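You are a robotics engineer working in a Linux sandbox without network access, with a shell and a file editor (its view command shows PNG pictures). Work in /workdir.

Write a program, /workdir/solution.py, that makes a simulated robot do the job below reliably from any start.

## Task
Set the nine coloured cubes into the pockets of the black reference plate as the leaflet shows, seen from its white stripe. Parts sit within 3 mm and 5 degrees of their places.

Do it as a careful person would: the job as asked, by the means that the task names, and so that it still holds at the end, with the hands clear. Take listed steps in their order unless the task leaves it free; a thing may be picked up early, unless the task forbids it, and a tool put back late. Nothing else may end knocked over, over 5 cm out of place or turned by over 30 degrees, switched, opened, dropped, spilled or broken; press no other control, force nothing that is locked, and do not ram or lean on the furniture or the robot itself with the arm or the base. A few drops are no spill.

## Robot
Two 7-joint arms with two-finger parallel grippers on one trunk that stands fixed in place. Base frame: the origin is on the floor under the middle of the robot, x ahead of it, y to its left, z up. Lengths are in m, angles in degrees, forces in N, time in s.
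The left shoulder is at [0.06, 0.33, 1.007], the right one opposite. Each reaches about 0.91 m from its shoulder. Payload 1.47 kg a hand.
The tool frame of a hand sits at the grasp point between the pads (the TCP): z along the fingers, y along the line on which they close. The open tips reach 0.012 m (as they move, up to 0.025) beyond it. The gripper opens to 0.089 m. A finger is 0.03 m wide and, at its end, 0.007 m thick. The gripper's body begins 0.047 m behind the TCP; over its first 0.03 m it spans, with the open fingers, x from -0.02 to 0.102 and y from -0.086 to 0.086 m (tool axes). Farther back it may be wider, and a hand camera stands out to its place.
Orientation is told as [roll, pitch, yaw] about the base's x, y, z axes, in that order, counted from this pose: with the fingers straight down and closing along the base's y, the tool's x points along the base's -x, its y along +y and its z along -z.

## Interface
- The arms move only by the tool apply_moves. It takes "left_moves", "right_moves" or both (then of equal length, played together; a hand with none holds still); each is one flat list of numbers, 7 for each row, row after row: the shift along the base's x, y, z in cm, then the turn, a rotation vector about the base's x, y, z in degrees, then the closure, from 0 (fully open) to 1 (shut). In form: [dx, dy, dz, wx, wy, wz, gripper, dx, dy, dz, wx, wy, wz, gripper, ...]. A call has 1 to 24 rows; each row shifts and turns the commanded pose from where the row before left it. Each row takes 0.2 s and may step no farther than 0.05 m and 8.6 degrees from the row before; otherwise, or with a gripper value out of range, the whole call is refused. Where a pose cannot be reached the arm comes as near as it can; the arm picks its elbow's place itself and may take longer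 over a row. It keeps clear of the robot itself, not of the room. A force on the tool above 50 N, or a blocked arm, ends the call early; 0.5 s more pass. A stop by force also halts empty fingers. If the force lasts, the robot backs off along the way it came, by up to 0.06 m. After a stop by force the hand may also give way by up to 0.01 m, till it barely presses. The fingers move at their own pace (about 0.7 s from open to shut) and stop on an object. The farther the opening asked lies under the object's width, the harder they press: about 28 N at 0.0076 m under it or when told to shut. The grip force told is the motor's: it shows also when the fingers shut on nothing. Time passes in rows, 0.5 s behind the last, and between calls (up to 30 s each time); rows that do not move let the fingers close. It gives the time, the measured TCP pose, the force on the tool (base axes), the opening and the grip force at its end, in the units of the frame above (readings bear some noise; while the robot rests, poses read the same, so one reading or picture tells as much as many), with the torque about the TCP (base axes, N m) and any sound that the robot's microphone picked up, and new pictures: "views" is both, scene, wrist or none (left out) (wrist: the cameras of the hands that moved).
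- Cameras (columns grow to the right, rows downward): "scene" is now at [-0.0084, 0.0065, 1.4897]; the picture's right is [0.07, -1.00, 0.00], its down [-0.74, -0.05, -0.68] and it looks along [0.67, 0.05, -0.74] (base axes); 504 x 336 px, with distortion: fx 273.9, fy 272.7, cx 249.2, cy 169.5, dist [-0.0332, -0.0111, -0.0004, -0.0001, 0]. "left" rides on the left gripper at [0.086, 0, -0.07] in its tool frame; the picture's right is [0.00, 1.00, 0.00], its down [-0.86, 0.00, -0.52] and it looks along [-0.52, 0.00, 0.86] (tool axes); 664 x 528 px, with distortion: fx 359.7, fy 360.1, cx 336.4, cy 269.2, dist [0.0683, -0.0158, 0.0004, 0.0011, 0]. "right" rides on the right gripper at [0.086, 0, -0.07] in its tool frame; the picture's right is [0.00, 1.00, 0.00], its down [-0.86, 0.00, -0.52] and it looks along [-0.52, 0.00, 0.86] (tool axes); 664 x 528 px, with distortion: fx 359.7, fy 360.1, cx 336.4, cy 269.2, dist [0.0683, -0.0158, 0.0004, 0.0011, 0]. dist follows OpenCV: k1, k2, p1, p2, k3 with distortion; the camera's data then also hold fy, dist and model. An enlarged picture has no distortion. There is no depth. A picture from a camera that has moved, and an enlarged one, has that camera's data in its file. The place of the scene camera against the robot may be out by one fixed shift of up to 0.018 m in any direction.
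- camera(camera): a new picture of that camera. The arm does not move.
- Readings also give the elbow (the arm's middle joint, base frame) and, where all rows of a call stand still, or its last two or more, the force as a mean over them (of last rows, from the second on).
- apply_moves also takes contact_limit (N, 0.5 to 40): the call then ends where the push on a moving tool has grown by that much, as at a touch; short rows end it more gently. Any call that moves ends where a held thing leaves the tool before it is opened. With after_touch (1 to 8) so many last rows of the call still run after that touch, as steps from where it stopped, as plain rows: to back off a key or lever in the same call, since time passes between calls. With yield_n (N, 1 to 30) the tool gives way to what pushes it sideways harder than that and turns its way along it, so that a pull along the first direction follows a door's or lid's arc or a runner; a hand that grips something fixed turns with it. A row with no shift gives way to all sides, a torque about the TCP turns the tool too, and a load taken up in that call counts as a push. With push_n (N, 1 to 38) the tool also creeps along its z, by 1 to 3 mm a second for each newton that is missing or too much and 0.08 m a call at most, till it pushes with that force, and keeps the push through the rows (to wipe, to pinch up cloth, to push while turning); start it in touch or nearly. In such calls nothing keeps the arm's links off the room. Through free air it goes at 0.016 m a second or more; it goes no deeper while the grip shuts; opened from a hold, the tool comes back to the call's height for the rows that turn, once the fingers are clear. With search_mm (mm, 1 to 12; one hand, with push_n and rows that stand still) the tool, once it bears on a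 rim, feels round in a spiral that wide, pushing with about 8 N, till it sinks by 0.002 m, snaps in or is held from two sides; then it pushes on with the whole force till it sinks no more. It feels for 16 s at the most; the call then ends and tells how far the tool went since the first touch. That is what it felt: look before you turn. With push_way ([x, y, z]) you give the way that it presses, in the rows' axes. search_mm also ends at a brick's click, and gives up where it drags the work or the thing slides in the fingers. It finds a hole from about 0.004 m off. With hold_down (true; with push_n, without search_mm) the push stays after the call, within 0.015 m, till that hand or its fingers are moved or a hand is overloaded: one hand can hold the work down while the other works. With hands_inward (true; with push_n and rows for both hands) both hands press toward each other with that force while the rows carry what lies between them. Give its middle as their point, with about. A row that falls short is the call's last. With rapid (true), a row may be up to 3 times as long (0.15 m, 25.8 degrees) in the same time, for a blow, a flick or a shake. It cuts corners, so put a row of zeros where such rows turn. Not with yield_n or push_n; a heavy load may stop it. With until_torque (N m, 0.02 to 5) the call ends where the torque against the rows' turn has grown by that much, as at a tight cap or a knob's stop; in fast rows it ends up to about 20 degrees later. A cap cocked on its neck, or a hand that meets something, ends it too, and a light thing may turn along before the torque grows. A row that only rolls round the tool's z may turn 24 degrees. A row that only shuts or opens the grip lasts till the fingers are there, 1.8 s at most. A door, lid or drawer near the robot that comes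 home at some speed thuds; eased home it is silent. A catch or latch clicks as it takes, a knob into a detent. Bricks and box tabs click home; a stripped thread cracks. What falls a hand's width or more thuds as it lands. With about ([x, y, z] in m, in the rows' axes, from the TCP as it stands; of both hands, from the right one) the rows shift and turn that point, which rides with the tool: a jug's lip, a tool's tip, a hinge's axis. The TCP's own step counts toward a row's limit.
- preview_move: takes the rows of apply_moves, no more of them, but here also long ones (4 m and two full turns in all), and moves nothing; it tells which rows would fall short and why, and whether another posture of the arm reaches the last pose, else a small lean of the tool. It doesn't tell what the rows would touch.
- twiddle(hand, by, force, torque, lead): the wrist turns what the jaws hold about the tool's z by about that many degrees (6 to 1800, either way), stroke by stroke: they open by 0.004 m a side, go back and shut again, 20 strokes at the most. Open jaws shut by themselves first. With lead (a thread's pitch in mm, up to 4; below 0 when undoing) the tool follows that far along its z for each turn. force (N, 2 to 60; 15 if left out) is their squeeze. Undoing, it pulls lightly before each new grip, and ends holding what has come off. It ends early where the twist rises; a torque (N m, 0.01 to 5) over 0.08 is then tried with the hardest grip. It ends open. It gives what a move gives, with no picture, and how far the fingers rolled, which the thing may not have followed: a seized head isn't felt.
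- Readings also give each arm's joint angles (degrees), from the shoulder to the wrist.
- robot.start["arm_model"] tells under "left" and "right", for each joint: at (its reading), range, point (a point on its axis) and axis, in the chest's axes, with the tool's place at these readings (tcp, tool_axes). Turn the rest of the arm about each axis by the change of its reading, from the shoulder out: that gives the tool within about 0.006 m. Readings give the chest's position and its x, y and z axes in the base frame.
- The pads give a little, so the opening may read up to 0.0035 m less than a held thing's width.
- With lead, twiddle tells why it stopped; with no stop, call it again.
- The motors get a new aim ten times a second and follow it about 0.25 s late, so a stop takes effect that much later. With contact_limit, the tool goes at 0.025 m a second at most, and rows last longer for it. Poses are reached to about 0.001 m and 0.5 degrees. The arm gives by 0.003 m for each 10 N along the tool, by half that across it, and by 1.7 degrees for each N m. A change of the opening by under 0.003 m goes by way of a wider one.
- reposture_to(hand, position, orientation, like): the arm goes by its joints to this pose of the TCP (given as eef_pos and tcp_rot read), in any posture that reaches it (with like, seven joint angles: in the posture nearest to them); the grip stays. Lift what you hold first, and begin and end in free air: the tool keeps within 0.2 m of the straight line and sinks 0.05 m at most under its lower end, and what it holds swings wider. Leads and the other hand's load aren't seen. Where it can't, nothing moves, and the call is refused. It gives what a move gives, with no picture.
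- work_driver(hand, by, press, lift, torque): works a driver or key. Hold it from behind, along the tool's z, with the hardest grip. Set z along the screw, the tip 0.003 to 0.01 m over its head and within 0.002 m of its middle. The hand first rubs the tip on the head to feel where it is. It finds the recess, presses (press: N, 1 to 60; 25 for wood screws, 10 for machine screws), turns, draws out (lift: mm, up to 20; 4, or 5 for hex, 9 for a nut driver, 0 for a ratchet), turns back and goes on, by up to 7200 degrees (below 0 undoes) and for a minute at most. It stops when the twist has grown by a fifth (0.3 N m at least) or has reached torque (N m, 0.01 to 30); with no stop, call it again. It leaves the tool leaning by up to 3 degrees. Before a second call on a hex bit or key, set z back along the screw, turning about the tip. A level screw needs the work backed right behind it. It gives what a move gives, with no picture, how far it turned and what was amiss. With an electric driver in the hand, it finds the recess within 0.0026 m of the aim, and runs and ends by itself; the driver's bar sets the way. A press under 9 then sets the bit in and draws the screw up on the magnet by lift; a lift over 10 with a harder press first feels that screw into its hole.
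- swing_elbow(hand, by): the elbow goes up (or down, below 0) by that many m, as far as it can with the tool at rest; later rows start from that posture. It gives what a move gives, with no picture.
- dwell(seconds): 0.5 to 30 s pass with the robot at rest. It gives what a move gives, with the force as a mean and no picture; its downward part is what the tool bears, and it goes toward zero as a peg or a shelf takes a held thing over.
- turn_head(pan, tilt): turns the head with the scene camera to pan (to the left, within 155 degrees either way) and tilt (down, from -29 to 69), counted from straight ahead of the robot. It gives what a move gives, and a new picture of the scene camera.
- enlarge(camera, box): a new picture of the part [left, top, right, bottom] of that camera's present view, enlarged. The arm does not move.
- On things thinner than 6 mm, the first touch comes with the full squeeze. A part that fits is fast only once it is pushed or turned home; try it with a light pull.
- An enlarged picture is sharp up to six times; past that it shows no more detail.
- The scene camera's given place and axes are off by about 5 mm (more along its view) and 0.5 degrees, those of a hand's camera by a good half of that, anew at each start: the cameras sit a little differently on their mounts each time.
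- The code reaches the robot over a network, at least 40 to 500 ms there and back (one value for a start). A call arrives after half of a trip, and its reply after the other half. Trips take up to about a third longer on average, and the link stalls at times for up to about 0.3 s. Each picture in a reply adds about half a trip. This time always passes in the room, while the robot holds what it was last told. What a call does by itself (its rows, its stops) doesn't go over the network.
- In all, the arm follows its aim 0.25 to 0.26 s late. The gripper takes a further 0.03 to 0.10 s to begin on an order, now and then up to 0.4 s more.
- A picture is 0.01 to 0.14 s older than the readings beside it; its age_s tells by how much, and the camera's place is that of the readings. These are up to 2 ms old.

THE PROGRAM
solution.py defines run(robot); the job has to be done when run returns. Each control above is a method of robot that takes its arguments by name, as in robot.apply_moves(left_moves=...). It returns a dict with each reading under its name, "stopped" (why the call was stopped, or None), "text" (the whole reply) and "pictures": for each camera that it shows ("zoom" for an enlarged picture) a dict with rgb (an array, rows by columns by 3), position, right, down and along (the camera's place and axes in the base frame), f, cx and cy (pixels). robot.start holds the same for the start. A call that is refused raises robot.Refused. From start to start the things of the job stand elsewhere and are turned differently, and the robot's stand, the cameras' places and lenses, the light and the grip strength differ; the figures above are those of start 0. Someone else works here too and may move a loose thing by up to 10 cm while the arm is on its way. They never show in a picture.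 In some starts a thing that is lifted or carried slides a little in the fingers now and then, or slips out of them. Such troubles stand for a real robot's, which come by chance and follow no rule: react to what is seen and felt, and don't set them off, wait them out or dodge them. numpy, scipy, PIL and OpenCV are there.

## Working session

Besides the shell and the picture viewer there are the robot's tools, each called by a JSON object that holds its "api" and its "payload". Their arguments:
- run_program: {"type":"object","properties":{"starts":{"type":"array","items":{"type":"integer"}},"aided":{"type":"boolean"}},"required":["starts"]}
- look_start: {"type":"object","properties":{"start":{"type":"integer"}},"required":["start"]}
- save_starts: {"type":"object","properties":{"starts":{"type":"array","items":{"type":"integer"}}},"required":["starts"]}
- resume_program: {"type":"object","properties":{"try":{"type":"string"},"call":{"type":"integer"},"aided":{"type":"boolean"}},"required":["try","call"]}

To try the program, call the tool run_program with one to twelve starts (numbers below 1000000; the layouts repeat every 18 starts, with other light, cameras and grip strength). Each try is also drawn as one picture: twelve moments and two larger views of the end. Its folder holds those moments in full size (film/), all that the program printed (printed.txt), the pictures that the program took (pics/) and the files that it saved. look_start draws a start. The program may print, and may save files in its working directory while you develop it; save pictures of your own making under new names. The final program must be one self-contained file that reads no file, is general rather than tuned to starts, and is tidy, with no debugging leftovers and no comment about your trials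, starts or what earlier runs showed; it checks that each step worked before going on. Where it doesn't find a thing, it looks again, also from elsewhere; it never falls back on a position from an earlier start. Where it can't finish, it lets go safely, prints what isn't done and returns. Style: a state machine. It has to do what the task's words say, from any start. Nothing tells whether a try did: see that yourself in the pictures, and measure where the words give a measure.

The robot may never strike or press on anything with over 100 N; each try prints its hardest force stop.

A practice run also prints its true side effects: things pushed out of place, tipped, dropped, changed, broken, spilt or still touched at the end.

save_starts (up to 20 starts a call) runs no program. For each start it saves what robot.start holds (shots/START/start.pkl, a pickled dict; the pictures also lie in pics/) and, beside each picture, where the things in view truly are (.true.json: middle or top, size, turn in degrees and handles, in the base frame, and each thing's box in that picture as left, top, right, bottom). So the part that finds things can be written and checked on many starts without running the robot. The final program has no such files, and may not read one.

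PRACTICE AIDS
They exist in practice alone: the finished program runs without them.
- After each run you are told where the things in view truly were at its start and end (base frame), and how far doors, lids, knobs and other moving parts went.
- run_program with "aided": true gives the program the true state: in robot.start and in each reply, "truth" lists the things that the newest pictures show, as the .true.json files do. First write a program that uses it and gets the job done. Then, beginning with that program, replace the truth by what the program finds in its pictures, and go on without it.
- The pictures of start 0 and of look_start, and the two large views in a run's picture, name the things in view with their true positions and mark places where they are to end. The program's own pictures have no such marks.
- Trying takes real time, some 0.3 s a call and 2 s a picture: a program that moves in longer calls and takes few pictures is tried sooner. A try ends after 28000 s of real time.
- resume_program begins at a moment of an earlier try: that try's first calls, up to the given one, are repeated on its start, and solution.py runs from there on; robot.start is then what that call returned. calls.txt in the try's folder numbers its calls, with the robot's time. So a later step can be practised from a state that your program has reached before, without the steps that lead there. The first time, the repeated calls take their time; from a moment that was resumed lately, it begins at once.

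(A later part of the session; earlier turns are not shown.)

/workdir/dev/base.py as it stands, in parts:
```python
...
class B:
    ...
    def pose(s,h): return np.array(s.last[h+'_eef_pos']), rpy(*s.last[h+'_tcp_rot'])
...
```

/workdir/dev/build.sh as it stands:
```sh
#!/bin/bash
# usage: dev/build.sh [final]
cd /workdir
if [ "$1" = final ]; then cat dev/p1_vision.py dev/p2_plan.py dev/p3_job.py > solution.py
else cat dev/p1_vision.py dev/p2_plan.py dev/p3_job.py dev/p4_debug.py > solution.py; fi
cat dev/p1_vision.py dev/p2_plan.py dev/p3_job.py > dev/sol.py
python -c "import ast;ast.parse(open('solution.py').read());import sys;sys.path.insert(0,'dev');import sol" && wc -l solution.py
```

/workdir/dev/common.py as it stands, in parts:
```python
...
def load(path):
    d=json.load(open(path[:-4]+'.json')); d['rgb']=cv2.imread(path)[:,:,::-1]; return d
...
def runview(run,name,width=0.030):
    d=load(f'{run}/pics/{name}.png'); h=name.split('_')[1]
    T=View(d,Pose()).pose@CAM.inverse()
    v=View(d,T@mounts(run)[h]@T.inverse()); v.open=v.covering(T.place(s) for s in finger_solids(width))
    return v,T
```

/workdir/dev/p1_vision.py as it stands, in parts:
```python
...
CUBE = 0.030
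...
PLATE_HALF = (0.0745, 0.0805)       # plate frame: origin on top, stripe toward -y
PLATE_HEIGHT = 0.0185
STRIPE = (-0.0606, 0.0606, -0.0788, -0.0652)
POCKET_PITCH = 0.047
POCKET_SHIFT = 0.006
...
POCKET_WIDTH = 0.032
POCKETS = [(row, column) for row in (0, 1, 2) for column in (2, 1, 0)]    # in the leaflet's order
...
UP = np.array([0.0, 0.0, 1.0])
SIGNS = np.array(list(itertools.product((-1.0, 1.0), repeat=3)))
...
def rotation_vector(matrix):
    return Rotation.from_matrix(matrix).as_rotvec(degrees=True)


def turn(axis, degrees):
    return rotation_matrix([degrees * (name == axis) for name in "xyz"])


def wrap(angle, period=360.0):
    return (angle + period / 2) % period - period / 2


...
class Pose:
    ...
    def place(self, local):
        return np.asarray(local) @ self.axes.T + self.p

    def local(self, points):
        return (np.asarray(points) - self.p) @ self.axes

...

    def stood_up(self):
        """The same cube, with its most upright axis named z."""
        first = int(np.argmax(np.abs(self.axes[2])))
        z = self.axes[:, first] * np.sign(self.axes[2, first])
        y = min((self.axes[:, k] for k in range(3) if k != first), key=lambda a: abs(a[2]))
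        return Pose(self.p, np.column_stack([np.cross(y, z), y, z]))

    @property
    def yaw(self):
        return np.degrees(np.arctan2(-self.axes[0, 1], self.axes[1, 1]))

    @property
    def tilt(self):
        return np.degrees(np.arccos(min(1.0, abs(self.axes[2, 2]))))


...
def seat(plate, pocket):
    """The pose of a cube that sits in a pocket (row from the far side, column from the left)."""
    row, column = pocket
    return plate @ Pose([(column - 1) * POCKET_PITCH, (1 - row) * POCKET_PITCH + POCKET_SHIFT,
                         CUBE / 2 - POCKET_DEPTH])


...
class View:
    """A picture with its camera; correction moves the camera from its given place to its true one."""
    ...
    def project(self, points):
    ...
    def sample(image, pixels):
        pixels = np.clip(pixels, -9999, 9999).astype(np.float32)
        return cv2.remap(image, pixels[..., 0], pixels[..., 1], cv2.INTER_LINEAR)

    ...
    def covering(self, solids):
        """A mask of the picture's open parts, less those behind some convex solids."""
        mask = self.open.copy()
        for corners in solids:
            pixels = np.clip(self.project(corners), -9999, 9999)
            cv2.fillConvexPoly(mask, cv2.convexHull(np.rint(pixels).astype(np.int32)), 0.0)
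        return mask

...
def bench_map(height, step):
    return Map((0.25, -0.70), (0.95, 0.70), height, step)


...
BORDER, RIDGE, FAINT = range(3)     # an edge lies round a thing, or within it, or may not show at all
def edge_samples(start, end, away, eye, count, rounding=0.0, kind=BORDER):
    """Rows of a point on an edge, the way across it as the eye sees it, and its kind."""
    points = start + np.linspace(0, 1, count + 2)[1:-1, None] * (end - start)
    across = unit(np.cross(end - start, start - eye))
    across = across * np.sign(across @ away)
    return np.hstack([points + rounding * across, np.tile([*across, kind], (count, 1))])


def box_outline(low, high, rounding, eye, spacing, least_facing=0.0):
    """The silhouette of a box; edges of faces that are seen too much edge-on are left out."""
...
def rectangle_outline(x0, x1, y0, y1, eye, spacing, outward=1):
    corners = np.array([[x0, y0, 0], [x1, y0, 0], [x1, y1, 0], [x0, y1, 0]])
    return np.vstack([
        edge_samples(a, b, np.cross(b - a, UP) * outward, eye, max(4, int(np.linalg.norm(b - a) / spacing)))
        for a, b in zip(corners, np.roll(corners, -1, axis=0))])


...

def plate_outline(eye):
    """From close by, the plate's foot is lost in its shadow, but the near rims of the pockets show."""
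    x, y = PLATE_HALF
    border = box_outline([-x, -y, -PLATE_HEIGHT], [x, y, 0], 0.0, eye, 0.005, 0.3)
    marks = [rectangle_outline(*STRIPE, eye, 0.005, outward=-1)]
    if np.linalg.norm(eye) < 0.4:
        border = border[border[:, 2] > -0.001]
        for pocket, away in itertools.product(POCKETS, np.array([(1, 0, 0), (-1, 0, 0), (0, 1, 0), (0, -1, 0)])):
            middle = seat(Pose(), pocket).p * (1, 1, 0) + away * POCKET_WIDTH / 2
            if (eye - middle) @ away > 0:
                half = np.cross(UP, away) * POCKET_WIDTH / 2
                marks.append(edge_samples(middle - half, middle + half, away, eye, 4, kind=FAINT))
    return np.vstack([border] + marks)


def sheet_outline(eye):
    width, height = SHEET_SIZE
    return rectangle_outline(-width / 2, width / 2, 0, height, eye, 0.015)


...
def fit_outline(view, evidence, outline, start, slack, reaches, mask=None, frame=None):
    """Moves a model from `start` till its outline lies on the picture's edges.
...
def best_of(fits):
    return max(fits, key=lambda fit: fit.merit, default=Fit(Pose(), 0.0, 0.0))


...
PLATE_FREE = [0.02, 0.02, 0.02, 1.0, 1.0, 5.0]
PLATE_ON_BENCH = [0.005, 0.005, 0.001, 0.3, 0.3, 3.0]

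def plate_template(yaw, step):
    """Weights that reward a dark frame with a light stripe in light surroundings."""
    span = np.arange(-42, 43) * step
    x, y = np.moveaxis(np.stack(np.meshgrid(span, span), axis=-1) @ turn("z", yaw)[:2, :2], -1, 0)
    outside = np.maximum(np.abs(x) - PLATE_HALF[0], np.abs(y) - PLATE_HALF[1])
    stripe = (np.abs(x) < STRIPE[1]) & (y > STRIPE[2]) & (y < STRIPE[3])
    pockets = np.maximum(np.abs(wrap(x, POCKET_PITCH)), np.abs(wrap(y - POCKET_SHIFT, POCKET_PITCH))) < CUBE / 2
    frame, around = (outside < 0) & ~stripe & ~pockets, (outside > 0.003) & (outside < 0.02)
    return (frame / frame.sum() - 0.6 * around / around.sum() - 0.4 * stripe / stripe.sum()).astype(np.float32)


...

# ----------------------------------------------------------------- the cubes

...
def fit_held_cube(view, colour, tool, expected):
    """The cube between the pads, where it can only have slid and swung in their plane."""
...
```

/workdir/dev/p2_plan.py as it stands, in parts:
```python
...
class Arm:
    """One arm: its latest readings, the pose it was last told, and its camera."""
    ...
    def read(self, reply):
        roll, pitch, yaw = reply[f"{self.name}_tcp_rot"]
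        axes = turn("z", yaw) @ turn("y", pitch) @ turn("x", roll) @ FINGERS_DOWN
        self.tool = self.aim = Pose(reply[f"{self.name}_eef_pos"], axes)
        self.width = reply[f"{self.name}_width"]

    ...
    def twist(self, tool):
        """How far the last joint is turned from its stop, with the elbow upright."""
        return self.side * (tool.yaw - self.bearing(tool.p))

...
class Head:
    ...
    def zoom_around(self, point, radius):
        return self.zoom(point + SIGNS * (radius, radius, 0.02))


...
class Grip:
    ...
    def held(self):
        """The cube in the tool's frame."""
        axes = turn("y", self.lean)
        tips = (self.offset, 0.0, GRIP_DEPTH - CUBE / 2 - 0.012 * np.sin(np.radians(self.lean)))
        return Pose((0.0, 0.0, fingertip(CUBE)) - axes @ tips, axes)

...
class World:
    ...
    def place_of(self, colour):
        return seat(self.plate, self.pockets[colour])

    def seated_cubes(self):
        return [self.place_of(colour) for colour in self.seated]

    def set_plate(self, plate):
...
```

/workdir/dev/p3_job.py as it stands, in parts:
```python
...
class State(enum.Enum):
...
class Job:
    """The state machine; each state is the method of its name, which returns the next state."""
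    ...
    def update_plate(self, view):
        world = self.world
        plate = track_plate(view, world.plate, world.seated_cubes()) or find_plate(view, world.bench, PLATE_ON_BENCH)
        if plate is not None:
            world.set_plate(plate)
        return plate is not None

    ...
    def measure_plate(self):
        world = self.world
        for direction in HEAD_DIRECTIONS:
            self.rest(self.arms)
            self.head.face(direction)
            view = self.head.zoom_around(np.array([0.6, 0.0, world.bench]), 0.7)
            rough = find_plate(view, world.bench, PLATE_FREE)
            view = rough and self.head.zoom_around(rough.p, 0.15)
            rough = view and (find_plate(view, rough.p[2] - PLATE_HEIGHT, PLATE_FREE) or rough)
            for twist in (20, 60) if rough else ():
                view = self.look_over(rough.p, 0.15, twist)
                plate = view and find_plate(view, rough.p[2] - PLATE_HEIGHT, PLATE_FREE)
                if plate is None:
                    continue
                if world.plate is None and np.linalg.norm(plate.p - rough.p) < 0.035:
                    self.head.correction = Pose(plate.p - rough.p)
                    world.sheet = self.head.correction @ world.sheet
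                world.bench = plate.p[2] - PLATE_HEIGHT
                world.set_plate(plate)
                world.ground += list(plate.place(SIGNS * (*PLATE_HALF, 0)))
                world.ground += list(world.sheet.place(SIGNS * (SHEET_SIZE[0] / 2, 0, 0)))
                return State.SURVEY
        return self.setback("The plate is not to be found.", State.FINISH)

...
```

View /workdir/dev/t.png

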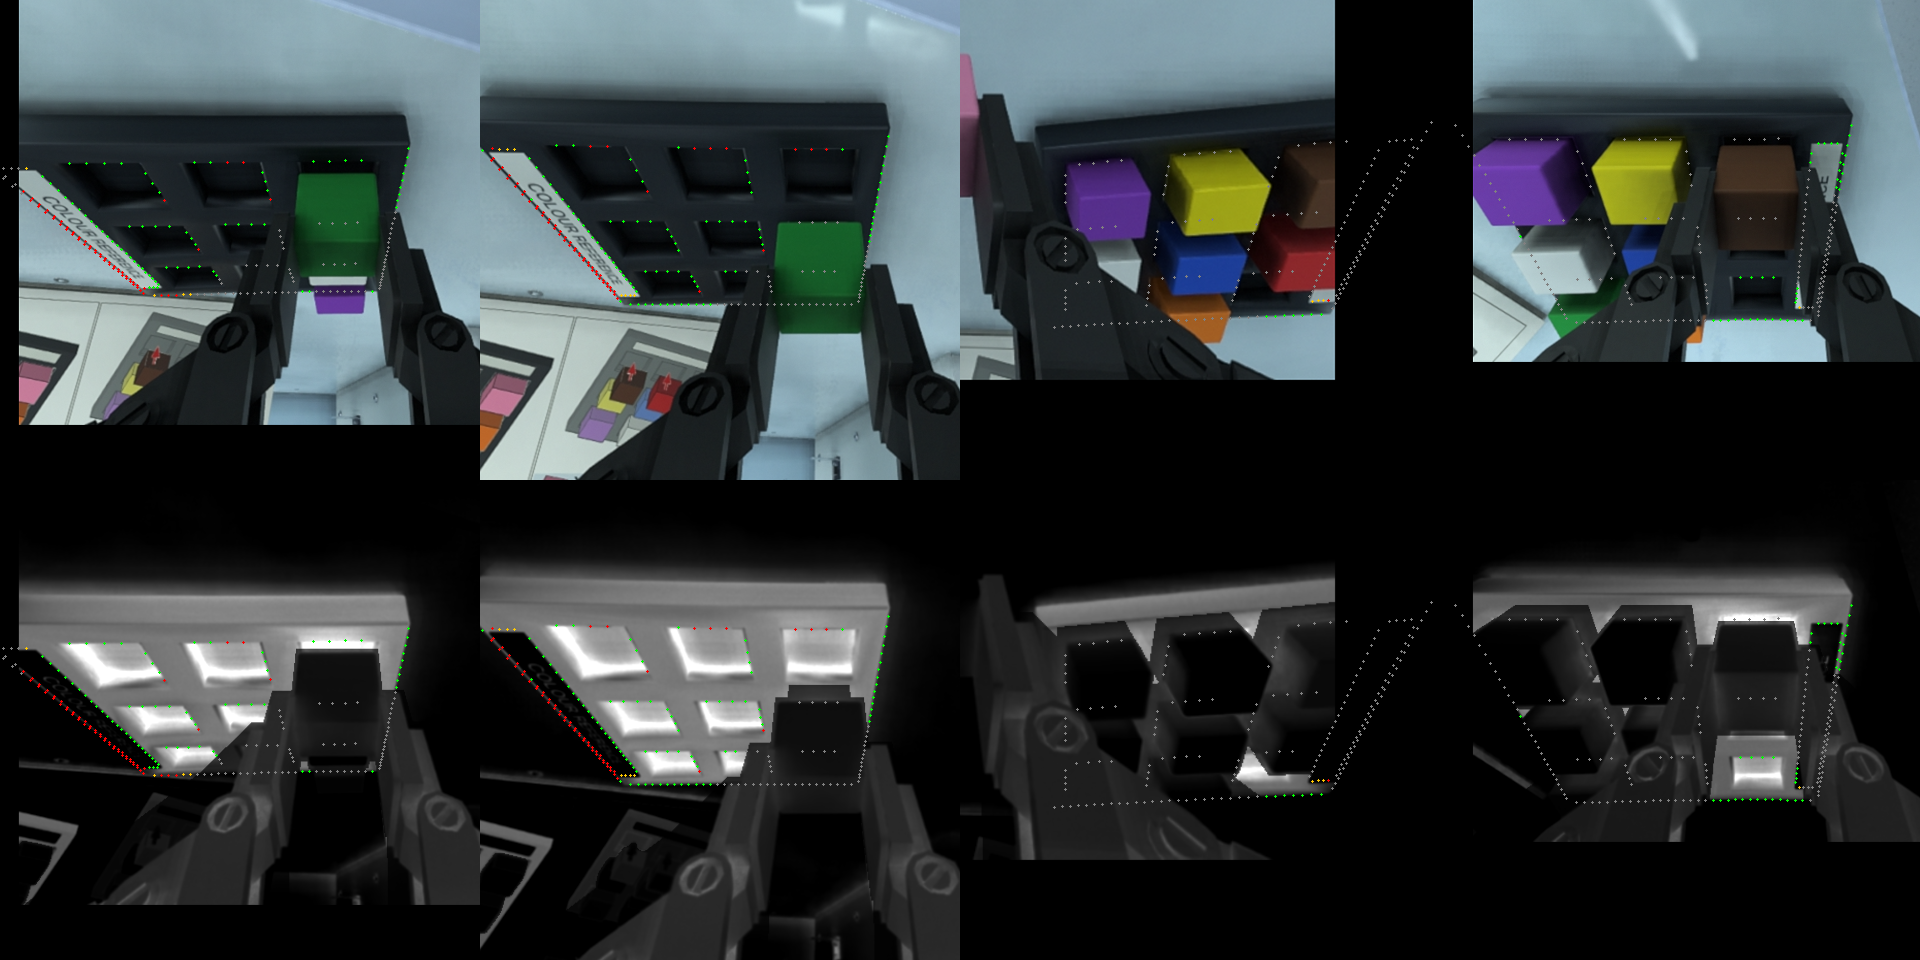

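```bash
cd /workdir && python - <<'EOF'
s=open('dev/p1_vision.py').read()
old=s[s.index('def plate_outline(eye):'):s.index('def sheet_outline(eye):')]
new='''def plate_outline(eye):
    """From close by, the plate's foot is lost in its shadow, but the near rims of the pockets show."""
    x, y = PLATE_HALF
    parts = [box_outline([-x, -y, -PLATE_HEIGHT], [x, y, 0], 0.0, eye, 0.005, 0.3),
             rectangle_outline(*STRIPE, eye, 0.005, outward=-1)]
    if np.linalg.norm(eye) < 0.4:
        parts[0] = parts[0][parts[0][:, 2] > -0.001]
        for pocket, away in itertools.product(POCKETS, np.array([(1, 0, 0), (-1, 0, 0), (0, 1, 0), (0, -1, 0)])):
            middle = seat(Pose(), pocket).p * (1, 1, 0) + away * POCKET_WIDTH / 2
            if (eye - middle) @ away > 0:
                half = np.cross(UP, away) * POCKET_WIDTH / 2
                parts.append(edge_samples(middle - half, middle + half, away, eye, 4, kind=FAINT))
    samples = np.vstack(parts)
    beside_stripe = (samples[:, 1] < STRIPE[2] + 0.0005) & (samples[:, 2] > -0.001) & (eye[1] > -y)
    samples[beside_stripe, 6] = FAINT
    return samples


'''
s=s.replace(old,new)
old=s[s.index('def plate_template(yaw, step):'):s.index('# ----------------------------------------------------------------- the cubes')]
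new='''def plate_zones(x, y):
    """Which points of the plate's top plane lie well within its frame, on its stripe, and just outside it."""
    outside = np.maximum(np.abs(x) - PLATE_HALF[0], np.abs(y) - PLATE_HALF[1])
    off_stripe = np.maximum(np.abs(x) - STRIPE[1], np.maximum(STRIPE[2] - y, y - STRIPE[3]))
    off_pocket = np.maximum(np.abs(wrap(x, POCKET_PITCH)), np.abs(wrap(y - POCKET_SHIFT, POCKET_PITCH)))
    frame = (outside < -0.002) & (off_stripe > 0.002) & (off_pocket > CUBE / 2)
    return frame, off_stripe < -0.001, (outside > 0.004) & (outside < 0.016)


def plate_grid(step):
    span = np.arange(-round(0.126 / step), round(0.126 / step) + 1) * step
    return np.stack(np.meshgrid(span, span), axis=-1)


def plate_template(yaw, step):
    """Weights that reward a dark frame with a light stripe in light surroundings."""
    frame, stripe, around = plate_zones(*np.moveaxis(plate_grid(step) @ turn("z", yaw)[:2, :2], -1, 0))
    return (frame / frame.sum() - 0.6 * around / around.sum() - 0.4 * stripe / stripe.sum()).astype(np.float32)


def clear_of_cubes(view, plate, filled):
    cubes = (seat(plate, pocket).place(SIGNS * (CUBE / 2 + 0.0005)) for pocket in filled)
    return view.covering(cubes) * view.colourless


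def plate_likeness(view, plate, mask):
    """For the frame, the stripe and the surroundings: the share in sight, and how much of that looks right."""
    grid = plate_grid(0.002)
    top, foot = (view.project(plate.place(np.dstack([grid, np.full(grid.shape[:2], z)]))) for z in (0, -PLATE_HEIGHT))
    visible = view.sample(mask, top) > 0.9
    dark, dark_foot = view.sample(view.darkness, top) > 0.7, view.sample(view.darkness, foot) > 0.7
    zones = plate_zones(*np.moveaxis(grid, -1, 0))
    seen = [visible[zone].mean() for zone in zones]
    right = [(looks_right[zone & visible].sum() + 1) / ((zone & visible).sum() + 1)
             for zone, looks_right in zip(zones, (dark, ~dark, ~(dark & dark_foot)))]
    return np.array(seen), np.array(right)


def find_plate(view, bench, slack, filled):
    top = bench_map(bench + PLATE_HEIGHT, 0.003)
    pixels = view.project(top.points)
    dark = (np.minimum(view.sample(view.darkness, pixels), 1) - 0.5) * view.sample(view.open * view.colourless, pixels)
    guesses = []
    for yaw in range(0, 360, 6):
        _, score, _, (j, i) = cv2.minMaxLoc(cv2.filter2D(dark, -1, plate_template(yaw, top.step)))
        guesses.append((score, Pose(top.points[i, j], turn("z", yaw))))
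    fits = []
    for _, guess in sorted(guesses, key=lambda each: -each[0])[:8]:
        fit = fit_outline(view, view.darkness, plate_outline, guess, slack, [0.012, 0.008, 0.004, 0.002],
                          clear_of_cubes(view, guess, filled))
        seen, right = plate_likeness(view, fit.pose, clear_of_cubes(view, fit.pose, filled))
        if fit.support > 0.7 and fit.seen > 0.3 and seen[1] > 0.2 and right.min() > 0.75:
            fits.append(fit)
    return best_of(fits).pose if fits else None


def track_plate(view, plate, filled):
    """The plate, if it is still about where it was."""
    mask = clear_of_cubes(view, plate, filled)
    fit = fit_outline(view, view.darkness, plate_outline, plate, PLATE_ON_BENCH, [0.008, 0.004, 0.002], mask)
    plate = fit.pose if fit.support > 0.6 and fit.seen > 0.15 else plate
    seen, right = plate_likeness(view, plate, mask)
    return plate if seen[0] > 0.05 and seen[2] > 0.15 and right.min() > 0.75 else None


'''
s=s.replace(old,new)
open('dev/p1_vision.py','w').write(s)

s=open('dev/p2_plan.py').read()
s=s.replace('''    def seated_cubes(self):
        return [self.place_of(colour) for colour in self.seated]
''','''    @property
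    def filled(self):
        return [self.pockets[colour] for colour in self.seated]
''')
open('dev/p2_plan.py','w').write(s)

s=open('dev/p3_job.py').read()
s=s.replace('''        plate = track_plate(view, world.plate, world.seated_cubes()) or find_plate(view, world.bench, PLATE_ON_BENCH)
''','''        plate = (track_plate(view, world.plate, world.filled)
                 or find_plate(view, world.bench, PLATE_ON_BENCH, world.filled))
''')
s=s.replace("world.seated_cubes()","world.filled")
s=s.replace('''            view = self.head.zoom_around(np.array([0.6, 0.0, world.bench]), 0.7)
            rough = find_plate(view, world.bench, PLATE_FREE)
            view = rough and self.head.zoom_around(rough.p, 0.15)
            rough = view and (find_plate(view, rough.p[2] - PLATE_HEIGHT, PLATE_FREE) or rough)
''','''            middle, radius = (world.plate.p, 0.25) if world.plate else (np.array([0.6, 0.0, world.bench]), 0.7)
            view = self.head.zoom_around(middle, radius)
            rough = view and find_plate(view, world.bench, PLATE_FREE, world.filled)
            view = rough and self.head.zoom_around(rough.p, 0.15)
            rough = view and (find_plate(view, rough.p[2] - PLATE_HEIGHT, PLATE_FREE, world.filled) or rough)
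''')
s=s.replace("plate = view and find_plate(view, rough.p[2] - PLATE_HEIGHT, PLATE_FREE)","plate = view and find_plate(view, rough.p[2] - PLATE_HEIGHT, PLATE_FREE, world.filled)")
open('dev/p3_job.py','w').write(s)
EOF
cat > dev/t9.py <<'EOF'
from common import *
np.set_printoptions(precision=2)
for run,plate,name,col,k,lean in (('runs/008_start26',Pose([0.6762,0.1389,0.8694],turn('z',17.5)),'146_right','green',2,20),('runs/008_start26',Pose([0.6762,0.1389,0.8694],turn('z',17.5)),'143_right','green',2,20),
    ('runs/008_start23',Pose([0.6943,0.149,0.869],turn('z',-172.2)),'283_right','pink',8,0),('runs/008_start19',Pose([0.5316,0.3255,0.869],turn('z',-117.7)),'211_left','brown',6,0)):
    v,T=runview(run,name)
    f=fit_held_cube(v,col,T,Pose([0,0,0.028],turn('y',lean)))
    v.open=v.covering([f.pose.place(SIGNS*(CUBE/2+0.001))])
    mask=clear_of_cubes(v,plate,POCKETS[:k])
    fit=fit_outline(v,v.darkness,plate_outline,plate,PLATE_ON_BENCH,[0.008,0.004,0.002],mask)
    t=time.time(); p=find_plate(v,0.8504,PLATE_ON_BENCH,POCKETS[:k]); t=time.time()-t
    print(name,' | %.2f %.2f %s %.2f'%(fit.support,fit.seen,plate.local(fit.pose.p)*1000,fit.pose.yaw),plate_likeness(v,fit.pose,mask),track_plate(v,plate,POCKETS[:k]) is not None,p and (p.p,p.yaw),t)
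plate=Pose([0.6943,0.149,0.869],turn('z',-172.2))
for name in ('291','293','295','297','299','301'):
    v=View(load(f'runs/008_start23/pics/{name}_zoom.png'),Pose([0.0076,-0.0096,-0.0017]))
    mask=clear_of_cubes(v,plate,POCKETS[:8])
    fit=fit_outline(v,v.darkness,plate_outline,plate,PLATE_ON_BENCH,[0.008,0.004,0.002],mask)
    p=find_plate(v,0.8504,PLATE_FREE,POCKETS[:8])
    print(name,' | %.2f %.2f %s %.2f'%(fit.support,fit.seen,plate.local(fit.pose.p)*1000,fit.pose.yaw),plate_likeness(v,fit.pose,mask),p and (p.p*1000,p.yaw))
EOF
python dev/t9.py
```

```text
146_right  | 0.83 0.52 [-0.36  0.41  0.18] 17.86 (array([0.52, 0.98, 0.55]), array([0.98, 1.  , 1.  ])) True None 0.4668135643005371
143_right  | 0.87 0.63 [-0.22 -0.2   0.05] 17.51 (array([0.68, 1.  , 0.65]), array([0.99, 1.  , 0.99])) True (array([0.68, 0.14, 0.87]), np.float64(17.50915557676657)) 0.46859192848205566
283_right  | 0.64 0.16 [-0.21 -1.53 -0.03] -171.67 (array([0.06, 0.05, 0.22]), array([0.84, 1.  , 1.  ])) True None 0.39566707611083984
211_left  | 0.96 0.28 [-0.41  1.02  0.51] -117.89 (array([0.27, 0.15, 0.47]), array([0.98, 1.  , 1.  ])) True None 0.4182398319244385
291  | 1.00 0.79 [-0.79 -0.16 -0.68] -171.76 (array([0.4, 1. , 0.9]), array([1., 1., 1.])) (array([694.92, 149.22, 868.43]), np.float64(-171.7846482266831))
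293  | 1.00 0.38 [-0.43 -1.84 -0.1 ] -171.49 (array([0.1 , 0.91, 0.85]), array([0.81, 1.  , 1.  ])) None
295  | 1.00 0.43 [0.29 0.01 0.09] -171.47 (array([0.11, 0.95, 0.87]), array([0.83, 1.  , 1.  ])) None
297  | 1.00 0.55 [-1.15 -2.75 -0.22] -171.72 (array([0.13, 0.97, 0.85]), array([0.88, 1.  , 1.  ])) (array([698.29, 153.31, 865.54]), np.float64(-171.91588674955062))
299  | 1.00 0.44 [ 1.92 -1.56 -0.21] -171.28 (array([0.11, 0.97, 0.88]), array([0.85, 1.  , 1.  ])) None
301  | 1.00 0.37 [-2.79 -2.48  0.14] -171.51 (array([0.1 , 1.  , 0.84]), array([0.83, 1.  , 1.  ])) None
```

```bash
cd /workdir && sed -i 's/plate = fit.pose if fit.support > 0.6 and fit.seen > 0.15 else plate/plate = fit.pose if fit.support > 0.7 and fit.seen > 0.2 else plate/' dev/p1_vision.py && cat > dev/p4_debug.py <<'EOF'


# ---- development log (not part of the final program)
import time as _time, pickle as _pickle
np.set_printoptions(precision=1, suppress=True, linewidth=220)
def _p(x): return 'None' if x is None else '(%.1f %.1f %.1f y%.1f t%.1f)' % (*(x.p*1000), x.yaw, x.tilt)
def _a(x): return None if x is None else (x.p.copy(), x.axes.copy())
_T = [0.0]; _calls = [0]; _state = ['']; _job = [None]; _meta = {'pics': [], 'moves': [], 'calls': []}; _out = []
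_print = print
def print(*a, **k):
    _out.append(' '.join(str(x) for x in a))
def _wrap_state(name):
    f = getattr(Job, name)
    def g(self):
        t = _time.process_time(); _state[0] = name
        try: nxt = f(self)
        except Exception:
            import traceback; print('EXC', traceback.format_exc()); raise
        e = self.errand; w = self.world; o = ''
        if name == 'prepare': o = ' '.join('%s mount p %s r %s' % (a.name, np.array2string(a.mount.p*1000, precision=2), np.array2string(rotation_vector(a.mount.axes), precision=3)) for a in self.arms)
        if name == 'read_leaflet' and w: o = _p(w.sheet) + ' ' + ' '.join(w.pockets)
        if name == 'measure_plate' and w: o = 'plate %s bench %.4f head %s sheet %s' % (_p(w.plate), w.bench, self.head.correction.p*1000, _p(w.sheet))
        if name == 'survey': o = ' '.join('%s(%.0f %.0f %.0f)' % (c[:2], *(x.p*1000)) + ('T%.0f' % x.tilt if x.tilt > 4 else '') for c, x in w.cubes.items() if c not in w.seated)
        if name in ('choose', 'divert') and e and nxt in (State.APPROACH, State.CARRY): o = '%s %s %s pick %s tw%.0f drop %s tw%.0f spot %s cost %.1f' % (e.colour, e.arm.name, (e.grip.lean, e.grip.offset, e.grip.opening), _p(e.pick), e.arm.twist(e.pick), _p(e.drop), e.arm.twist(e.drop), e.spot is not None, e.cost)
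        if name == 'approach': o = '%s %s' % (_p(w.cubes.get(e.colour)), (e.grip.lean, e.grip.offset, e.grip.opening))
        if name == 'grasp': o = 'off %s w%.1f' % ((e.arm.tool.p-e.pick.p)*1000, e.arm.width*1000)
        if name in ('carry', 'align', 'insert', 'set_down'): o = 'held %s %s off %s' % (self.held.p*1000, rotation_vector(self.held.axes), (e.arm.tool.p-e.drop.p)*1000) + (' plate ' + _p(w.plate) if name == 'align' else '')
        print('[%d %.0fs %.1fc] %s>%s %s' % (_calls[0], _T[0], _time.process_time()-t, name, nxt.name, o))
        return nxt
    setattr(Job, name, g)
for _s in State:
    if _s is not State.DONE: _wrap_state(_s.name.lower())
_read = Arm.read
def _logged_read(self, reply):
    _read(self, reply)
    if _meta['calls']: _meta['calls'][-1].update(hand=self.name, tool=_a(self.tool), width=self.width, force=reply.get(self.name + '_contact_force'), joints=reply.get(self.name + '_joint angles'))
Arm.read = _logged_read
_play = Arm.play
def _logged_play(self, poses, **k):
    start = self.tool; ok = _play(self, poses, **k)
    _meta['moves'].append(dict(call=_calls[0], state=_state[0], hand=self.name, start=_a(start), aim=_a(poses[-1]), tool=_a(self.tool), ok=ok, rows=len(poses), options=k, closure=self.closure))
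    return ok
Arm.play = _logged_play
class _Spy:
    def __init__(s, r): s._r = r; s.start = r.start; s.Refused = r.Refused
    def __getattr__(s, n):
        def f(**k):
            r = getattr(s._r, n)(**k); _calls[0] += 1; _T[0] = r.get('t', _T[0])
            why = str(r.get('stopped') or '')
            _meta['calls'].append(dict(call=_calls[0], name=n, state=_state[0], t=_T[0], stopped=why, sound=[(x, v) for x, v in r.items() if 'sound' in x or 'heard' in x], text=r.get('text') if why else None))
            if why: print('   call', _calls[0], n, 'SEARCH' if 'search_mm' in k else '', 'touch ' + why[8:18] if 'as much as was asked' in why else why[:170])
            if _meta['calls'][-1]['sound']: print('   call', _calls[0], _meta['calls'][-1]['sound'])
            if n == 'preview_move' and any('fall short' in x for x in r): print('   preview', [str(v)[:200] for x, v in r.items() if 'fall short' in x])
            j = _job[0]; w = j.world
            for cam in r.get('pictures') or {}:
                arm = next((a for a in j.arms if a.name == cam), None)
                _meta['pics'].append(dict(call=_calls[0], cam=cam, state=_state[0], truth=r.get('truth'), head=_a(j.head.correction), held=_a(j.held),
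                    tool=arm and _a(arm.tool), mount=arm and _a(arm.mount), width=arm and arm.width, holds=arm and arm.holds_cube,
                    colour=j.errand and j.errand.colour, lean=j.errand and j.errand.grip.lean, plate=w and _a(w.plate), sheet=w and _a(w.sheet), bench=w and w.bench,
                    seated=w and set(w.seated), pockets=w and dict(w.pockets), cubes=w and {c: _a(x) for c, x in w.cubes.items()}))
            return r
        return f
def run(robot):
    _meta['start_truth'] = robot.start.get('truth')
    try:
        _job[0] = Job(_Spy(robot)); _job[0].run()
    finally:
        _pickle.dump(_meta, open('meta.pkl', 'wb')); open('log.txt', 'w').write('\n'.join(_out) + '\n')
        notes = [x for x in _out if not x.startswith(('[', '   call'))]
        _print(' | '.join(dict.fromkeys(x[:90] for x in notes))[:900], '| setbacks', _job[0].setbacks, 'searches', sum('SEARCH' in x and 'call' in x for x in _out))
EOF
dev/build.sh
```

```text
1641 solution.py
```

{"api": "run_program", "payload": {"starts": [26,28,34,20], "aided": true}}

```text
start 26: the program ran to its end; ended at 463 s after 338 calls; force stops 0; side effects: none; picture: runs/009_start26/film.png
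truly, at the start (base frame, m): reference plate middle [0.678, 0.14, 0.859], turned 18.0 degrees; reference cube middle [0.684, -0.134, 0.869], turned -98.0 degrees; reference cube middle [0.632, -0.274, 0.865], turned 171.0 degrees; reference cube middle [0.744, -0.133, 0.869], turned -42.0 degrees; reference cube middle [0.756, -0.303, 0.865], turned 8.0 degrees; reference cube middle [0.698, -0.291, 0.865], turned -98.0 degrees; reference cube middle [0.581, 0.004, 0.865], turned 11.0 degrees; reference cube middle [0.626, -0.199, 0.869], turned 65.0 degrees; reference cube middle [0.697, -0.229, 0.869], turned 90.0 degrees; reference cube middle [0.567, -0.127, 0.865], turned -86.0 degrees; shallow tray middle [0.685, -0.135, 0.857], turned -90.0 degrees
truly, at the end (base frame, m): reference plate middle [0.678, 0.14, 0.859], turned 18.0 degrees; reference cube middle [0.617, 0.177, 0.873], turned -72.0 degrees; reference cube middle [0.661, 0.191, 0.873], turned -162.0 degrees; reference cube middle [0.706, 0.206, 0.873], turned 18.0 degrees; reference cube middle [0.63, 0.132, 0.873], turned 18.0 degrees; reference cube middle [0.675, 0.145, 0.873], turned -73.0 degrees; reference cube middle [0.72, 0.161, 0.873], turned 18.0 degrees; reference cube middle [0.645, 0.087, 0.873], turned 108.0 degrees; reference cube middle [0.691, 0.101, 0.873], turned 108.0 degrees; reference cube middle [0.734, 0.116, 0.873], turned -72.0 degrees
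truly, parts that move: power switch turns from 0 (shut) to 90 (open) degrees: 90 at the start, 90 to 90 on the way, 90 at the end; screwdriver bit turns from 0 (shut) to 360 (open) degrees: 0 at the start, 0 to 0 on the way, 0 at the end; screwdriver button slides from 0 (shut) to 2 (open) mm: -0 at the start, -0 to -0 on the way, -0 at the end; clamp switch turns from -25 (shut) to 25 (open) degrees: -25 at the start, -25 to -25 on the way, -25 at the end
The red cube is well off its pocket. | All nine cubes sit in their pockets. | setbacks 6 searches 2

start 28: the program ran to its end; ended at 413 s after 263 calls; force stops 0; side effects: none; picture: runs/009_start28/film.png
truly, at the start (base frame, m): reference plate middle [0.648, 0.076, 0.859], turned -88.0 degrees; reference cube middle [0.642, -0.149, 0.869], turned -174.0 degrees; reference cube middle [0.64, -0.202, 0.869], turned -146.0 degrees; reference cube middle [0.66, -0.065, 0.869], turned -46.0 degrees; reference cube middle [0.526, -0.045, 0.865], turned 56.0 degrees; reference cube middle [0.52, -0.119, 0.865], turned 3.0 degrees; reference cube middle [0.693, -0.191, 0.869], turned 156.0 degrees; reference cube middle [0.608, -0.299, 0.865], turned -107.0 degrees; reference cube middle [0.674, -0.343, 0.865], turned -74.0 degrees; reference cube middle [0.521, 0.068, 0.865], turned 173.0 degrees
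truly, at the end (base frame, m): reference plate middle [0.649, 0.076, 0.859], turned -89.0 degrees; reference cube middle [0.701, 0.123, 0.873], turned -179.0 degrees; reference cube middle [0.702, 0.076, 0.873], turned -89.0 degrees; reference cube middle [0.703, 0.029, 0.873], turned 1.0 degrees; reference cube middle [0.655, 0.122, 0.873], turned 1.0 degrees; reference cube middle [0.656, 0.075, 0.873], turned 1.0 degrees; reference cube middle [0.657, 0.028, 0.873], turned -179.0 degrees; reference cube middle [0.608, 0.122, 0.873], turned -89.0 degrees; reference cube middle [0.608, 0.074, 0.873], turned 1.0 degrees; reference cube middle [0.61, 0.027, 0.873], turned -179.0 degrees
truly, parts that move: screwdriver button slides from 0 (shut) to 2 (open) mm: -0 at the start, -0 to -0 on the way, -0 at the end; power switch turns from 0 (shut) to 90 (open) degrees: 90 at the start, 90 to 90 on the way, 90 at the end; screwdriver bit turns from 0 (shut) to 360 (open) degrees: 0 at the start, 0 to 0 on the way, 0 at the end; clamp switch turns from -25 (shut) to 25 (open) degrees: -25 at the start, -25 to -25 on the way, -25 at the end
The white cube is well off its pocket. | The white cube did not get over its goal. | All nine cubes sit in their pockets. | setbacks 3 searches 0

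start 34: the program ran to its end; ended at 546 s after 310 calls; force stops 0; side effects: none; picture: runs/009_start34/film.png
truly, at the start (base frame, m): reference plate middle [0.675, 0.156, 0.859], turned -90.0 degrees; reference cube middle [0.747, -0.256, 0.865], turned -165.0 degrees; reference cube middle [0.689, -0.174, 0.869], turned -113.0 degrees; reference cube middle [0.678, -0.018, 0.869], turned 65.0 degrees; reference cube middle [0.738, -0.084, 0.869], turned -83.0 degrees; reference cube middle [0.578, -0.092, 0.865], turned 12.0 degrees; reference cube middle [0.575, -0.035, 0.865], turned 14.0 degrees; reference cube middle [0.575, -0.205, 0.865], turned 152.0 degrees; reference cube middle [0.749, -0.171, 0.869], turned 13.0 degrees; reference cube middle [0.602, -0.264, 0.865], turned -70.0 degrees
truly, at the end (base frame, m): reference plate middle [0.673, 0.157, 0.859], turned -90.0 degrees; reference cube middle [0.726, 0.203, 0.873], turned 180.0 degrees; reference cube middle [0.725, 0.156, 0.873], turned -90.0 degrees; reference cube middle [0.726, 0.11, 0.873], turned 90.0 degrees; reference cube middle [0.679, 0.204, 0.873], turned -90.0 degrees; reference cube middle [0.678, 0.157, 0.873], turned 0.0 degrees; reference cube middle [0.679, 0.11, 0.873], turned 0.0 degrees; reference cube middle [0.632, 0.204, 0.873], turned 180.0 degrees; reference cube middle [0.632, 0.157, 0.873], turned 0.0 degrees; reference cube middle [0.632, 0.11, 0.873], turned 0.0 degrees
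truly, parts that move: screwdriver button slides from 0 (shut) to 2 (open) mm: -0 at the start, -0 to -0 on the way, -0 at the end; screwdriver bit turns from 0 (shut) to 360 (open) degrees: 0 at the start, 0 to 0 on the way, 0 at the end; power switch turns from 0 (shut) to 90 (open) degrees: 90 at the start, 90 to 90 on the way, 90 at the end; clamp switch turns from -25 (shut) to 25 (open) degrees: -25 at the start, -25 to -25 on the way, -25 at the end
The fingers did not get hold of the purple cube. | All nine cubes sit in their pockets. | setbacks 1 searches 1

start 20: the program ran to its end; ended at 426 s after 234 calls; force stops 0; side effects: none; picture: runs/009_start20/film.png
truly, at the start (base frame, m): reference plate middle [0.581, 0.202, 0.859], turned -73.0 degrees; reference cube middle [0.561, 0.059, 0.865], turned 150.0 degrees; reference cube middle [0.525, -0.233, 0.865], turned 36.0 degrees; reference cube middle [0.586, -0.01, 0.869], turned 63.0 degrees; reference cube middle [0.602, -0.149, 0.869], turned 57.0 degrees; reference cube middle [0.662, -0.232, 0.865], turned -101.0 degrees; reference cube middle [0.531, -0.017, 0.869], turned -84.0 degrees; reference cube middle [0.469, -0.087, 0.865], turned -162.0 degrees; reference cube middle [0.495, 0.065, 0.865], turned -158.0 degrees; reference cube middle [0.664, -0.306, 0.865], turned -127.0 degrees; shallow tray middle [0.585, -0.085, 0.857], turned -90.0 degrees; screwdriver button middle [0.725, -0.362, 0.965], slid to -0.0 (shut 0.0, open 0.002); electric screwdriver middle [0.741, -0.311, 0.938], turned 72.0 degrees
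truly, at the end (base frame, m): reference plate middle [0.581, 0.202, 0.859], turned -73.0 degrees; reference cube middle [0.618, 0.263, 0.873], turned 106.0 degrees; reference cube middle [0.632, 0.217, 0.873], turned 106.0 degrees; reference cube middle [0.646, 0.172, 0.873], turned 107.0 degrees; reference cube middle [0.574, 0.249, 0.873], turned 107.0 degrees; reference cube middle [0.588, 0.203, 0.873], turned -73.0 degrees; reference cube middle [0.602, 0.158, 0.873], turned -73.0 degrees; reference cube middle [0.529, 0.236, 0.873], turned -164.0 degrees; reference cube middle [0.543, 0.19, 0.873], turned -163.0 degrees; reference cube middle [0.556, 0.145, 0.873], turned -73.0 degrees
truly, parts that move: screwdriver button slides from 0 (shut) to 2 (open) mm: -0 at the start, -0 to -0 on the way, -0 at the end; power switch turns from 0 (shut) to 90 (open) degrees: 90 at the start, 90 to 90 on the way, 90 at the end; screwdriver bit turns from 0 (shut) to 360 (open) degrees: 0 at the start, 0 to 0 on the way, 0 at the end; clamp switch turns from -25 (shut) to 25 (open) degrees: -25 at the start, -25 to -25 on the way, -25 at the end
The white cube is not where it was. | All nine cubes sit in their pockets. | setbacks 1 searches 2
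```

```bash
cd /workdir
ls runs/009_start26; grep -n -B8 -A8 "well off" runs/009_start26/log.txt | cut -c1-230 | head -70; echo ======; grep -n -B10 -A14 "white cube is well off" runs/009_start28/log.txt | cut -c1-230| head -60
```

```text
calls.txt
film
film.png
log.txt
meta.pkl
pics
printed.txt
solution.py
73-[227 320s 0.8c] align>INSERT held [-2.8 -0.1 29.3] [ 0.  7. -0.] off [-0.5 -0.2 14. ] plate (675.9 140.1 869.7 y17.9 t0.0)
74-[228 323s 0.0c] insert>RELEASE held [-2.8 -0.1 29.3] [ 0.  7. -0.] off [-0.3  0.3 -0.2]
75-[231 326s 0.2c] release>SURVEY 
76-[235 332s 1.0c] survey>CHOOSE re(702 -235 864) pi(626 -203 866)
77-[237 332s 0.0c] choose>APPROACH red right (20, 0.0, 0.046) pick (693.0 -235.0 892.5 y-2.4 t20.0) tw11 drop (680.0 98.6 902.9 y17.8 t20.0) tw17 spot False cost 3.1
78-[240 338s 0.3c] approach>GRASP (695.2 -229.1 869.6 y-89.8 t0.3) (20, 0.0, 0.046)
79-[243 344s 0.0c] grasp>CARRY off [ 0.5 -0.6  1.6] w29.7
80-[246 349s 0.3c] carry>ALIGN held [ 1.7 -0.1 31.6] [-0.  20.   0.1] off [ 1.1  0.6 48.6]
81:The red cube is well off its pocket.
82-[249 353s 0.2c] align>CARRY held [ 5.7 -1.2 24.5] [ 0.  14.2 -0. ] off [-7.4 -5.3 18.8] plate (676.2 140.3 869.3 y17.6 t0.0)
83-[252 356s 0.2c] carry>ALIGN held [ 1.3 -0.1 31.9] [-0.  20.   0.2] off [ 6.2  2.8 46.7]
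84:The red cube is well off its pocket.
85-[255 359s 0.2c] align>CARRY held [ 5.9 -0.8 24.5] [ 0.  14.3 -0.1] off [-7.6 -5.3 19. ] plate (676.4 140.4 869.2 y17.7 t0.0)
86-[258 362s 0.3c] carry>ALIGN held [ 1.6 -0.1 31.9] [-0.  20.   0.1] off [ 8.2  1.7 47.9]
87:The red cube is well off its pocket.
88-[261 366s 0.2c] align>CARRY held [ 4.9 -0.9 25.2] [ 0.  14.7 -0.1] off [-10.1  -3.8  19.9] plate (677.3 140.5 869.0 y17.7 t0.0)
89-[264 369s 0.3c] carry>ALIGN held [ 1.2  0.1 31.8] [-0.  20.   0.1] off [ 5.8  2.3 47.3]
90:The red cube is well off its pocket.
91-[267 372s 0.2c] align>CARRY held [ 6.2 -0.6 24.3] [-0.  14.1  0. ] off [-8.3 -3.  19. ] plate (675.9 140.2 868.9 y17.8 t0.0)
92-[270 375s 0.2c] carry>ALIGN held [ 1.3  0.3 32.2] [-0.  20.   0.1] off [ 6.9  1.  47.1]
93:The red cube is well off its pocket.
94-[273 378s 0.2c] align>CARRY held [ 5.9  0.4 24.4] [-0.  14.1  0.4] off [-9.  -2.1 19.2] plate (676.1 140.1 869.0 y17.7 t0.0)
95-[276 381s 0.2c] carry>ALIGN held [ 1.6 -0.1 32. ] [-0.  20.   0.3] off [ 7.9  0.3 46.2]
96:The red cube is well off its pocket.
97-[283 388s 0.7c] align>CARRY held [ 1.4 -0.  32.2] [-0.  20.   0.2] off [ 7.5  2.4 12.2] plate (676.2 140.2 869.2 y17.7 t0.0)
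98-[286 391s 0.2c] carry>ALIGN held [ 1.7  0.  32. ] [-0.  20.   0.2] off [-3.6 -2.8 46.3]
99-   call 290 apply_moves  touch in row 4 (
100-[295 400s 0.8c] align>INSERT held [ 1.4 -0.3 32.3] [-0.1 20.   0.3] off [ 5.   1.3 11.2] plate (676.4 140.1 869.2 y17.7 t0.0)
101-   call 296 apply_moves  touch in row 5 (
102-   call 297 apply_moves SEARCH stopped in row 2 (right hand): it sank and bears again, or is held from two sides; the commanded pose is now the measured one
103-[297 404s 0.0c] insert>RELEASE held [ 1.4 -0.3 32.3] [-0.1 20.   0.3] off [3.2 0.1 0.7]
104-[300 407s 0.2c] release>SURVEY 
======
7-[24 36s 0.0c] grasp>CARRY off [0.2 0.2 0.7] w30.1
8-[27 41s 0.5c] carry>ALIGN held [ 0.4 -0.  28.9] [-0.  14.   0.2] off [ 0.2 -0.7 45.7]
9-[32 46s 0.4c] align>INSERT held [ 0.5  0.4 29. ] [-0.  14.   0.2] off [-0.4  0.3 14.3] plate (647.0 76.3 869.6 y-88.0 t0.0)
10-[33 49s 0.0c] insert>RELEASE held [ 0.5  0.4 29. ] [-0.  14.   0.2] off [ 0.2 -0.  -0.2]
11-[36 52s 0.2c] release>SURVEY 
12-[40 58s 0.9c] survey>CHOOSE re(672 -346 868) or(525 -44 864) ye(696 -193 867) gr(644 -151 867) bl(520 -119 864) pi(609 -302 864) br(517 69 867) wh(643 -205 866)
13-[42 58s 0.0c] choose>APPROACH white right (20, 0.0, 0.038) pick (638.0 -197.5 894.8 y-55.6 t20.0) tw69 drop (691.2 77.7 902.7 y2.0 t20.0) tw31 spot False cost 5.3
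14-[45 65s 0.5c] approach>GRASP (640.1 -201.3 869.6 y34.5 t0.1) (20, 0.0, 0.038)
15-[48 70s 0.0c] grasp>CARRY off [0.7 0.7 1.2] w30.1
16-[51 75s 0.4c] carry>ALIGN held [ 3.1  0.4 34.9] [-0.  28.2  0.2] off [ 4.2  0.8 46.7]
17:The white cube is well off its pocket.
18-[54 79s 0.2c] align>CARRY held [ 2.4  0.2 31.5] [-0.2 84.2  0.2] off [17.8  0.9 40.5] plate (646.4 76.2 869.4 y-87.9 t0.0)
19-The white cube did not get over its goal.
20-[56 84s 0.0c] carry>DIVERT held [ 2.4  0.2 31.5] [-0.2 84.2  0.2] off [-1.5  1.6 83.1]
21-[56 84s 0.1c] divert>CARRY white right (20, 0.0, 0.038) pick (635.3 -194.2 898.2 y-55.5 t20.0) tw69 drop (585.5 -108.0 895.5 y-0.0 t20.0) tw23 spot True cost 0.3
22-The white cube did not get over its goal.
23-[57 87s 0.0c] carry>DIVERT held [ 2.4  0.2 31.5] [-0.2 84.2  0.2] off [ 1.7 -1.6 45. ]
24-[58 88s 0.1c] divert>CARRY white right (20, 0.0, 0.038) pick (635.3 -194.2 898.2 y-55.5 t20.0) tw69 drop (585.8 -105.8 895.5 y-15.0 t20.0) tw38 spot True cost 0.3
25-[60 90s 0.9c] carry>SET_DOWN held [ 2.3  0.5 32.4] [ 0.1 34.2 -0.2] off [ 0.1 -0.3 56.3]
26-   call 62 apply_moves  touch in row 11 
27-[62 97s 0.0c] set_down>RELEASE held [ 2.3  0.5 32.4] [ 0.1 34.2 -0.2] off [0.4 0.4 3.8]
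28-[64 100s 0.0c] release>SURVEY 
29-[68 105s 1.0c] survey>CHOOSE re(672 -346 868) or(526 -44 864) ye(697 -194 866) gr(644 -151 866) bl(520 -119 864) pi(609 -302 864) br(517 69 867) wh(596 -108 867)
30-[70 105s 0.0c] choose>APPROACH white left (7, 0.0, 0.046) pick (593.5 -107.2 894.1 y-14.9 t7.0) tw24 drop (696.4 78.1 901.2 y2.1 t7.0) tw24 spot False cost 0.9
31-[73 112s 0.5c] approach>GRASP (594.6 -107.1 869.3 y-15.1 t0.3) (7, 0.0, 0.046)
```

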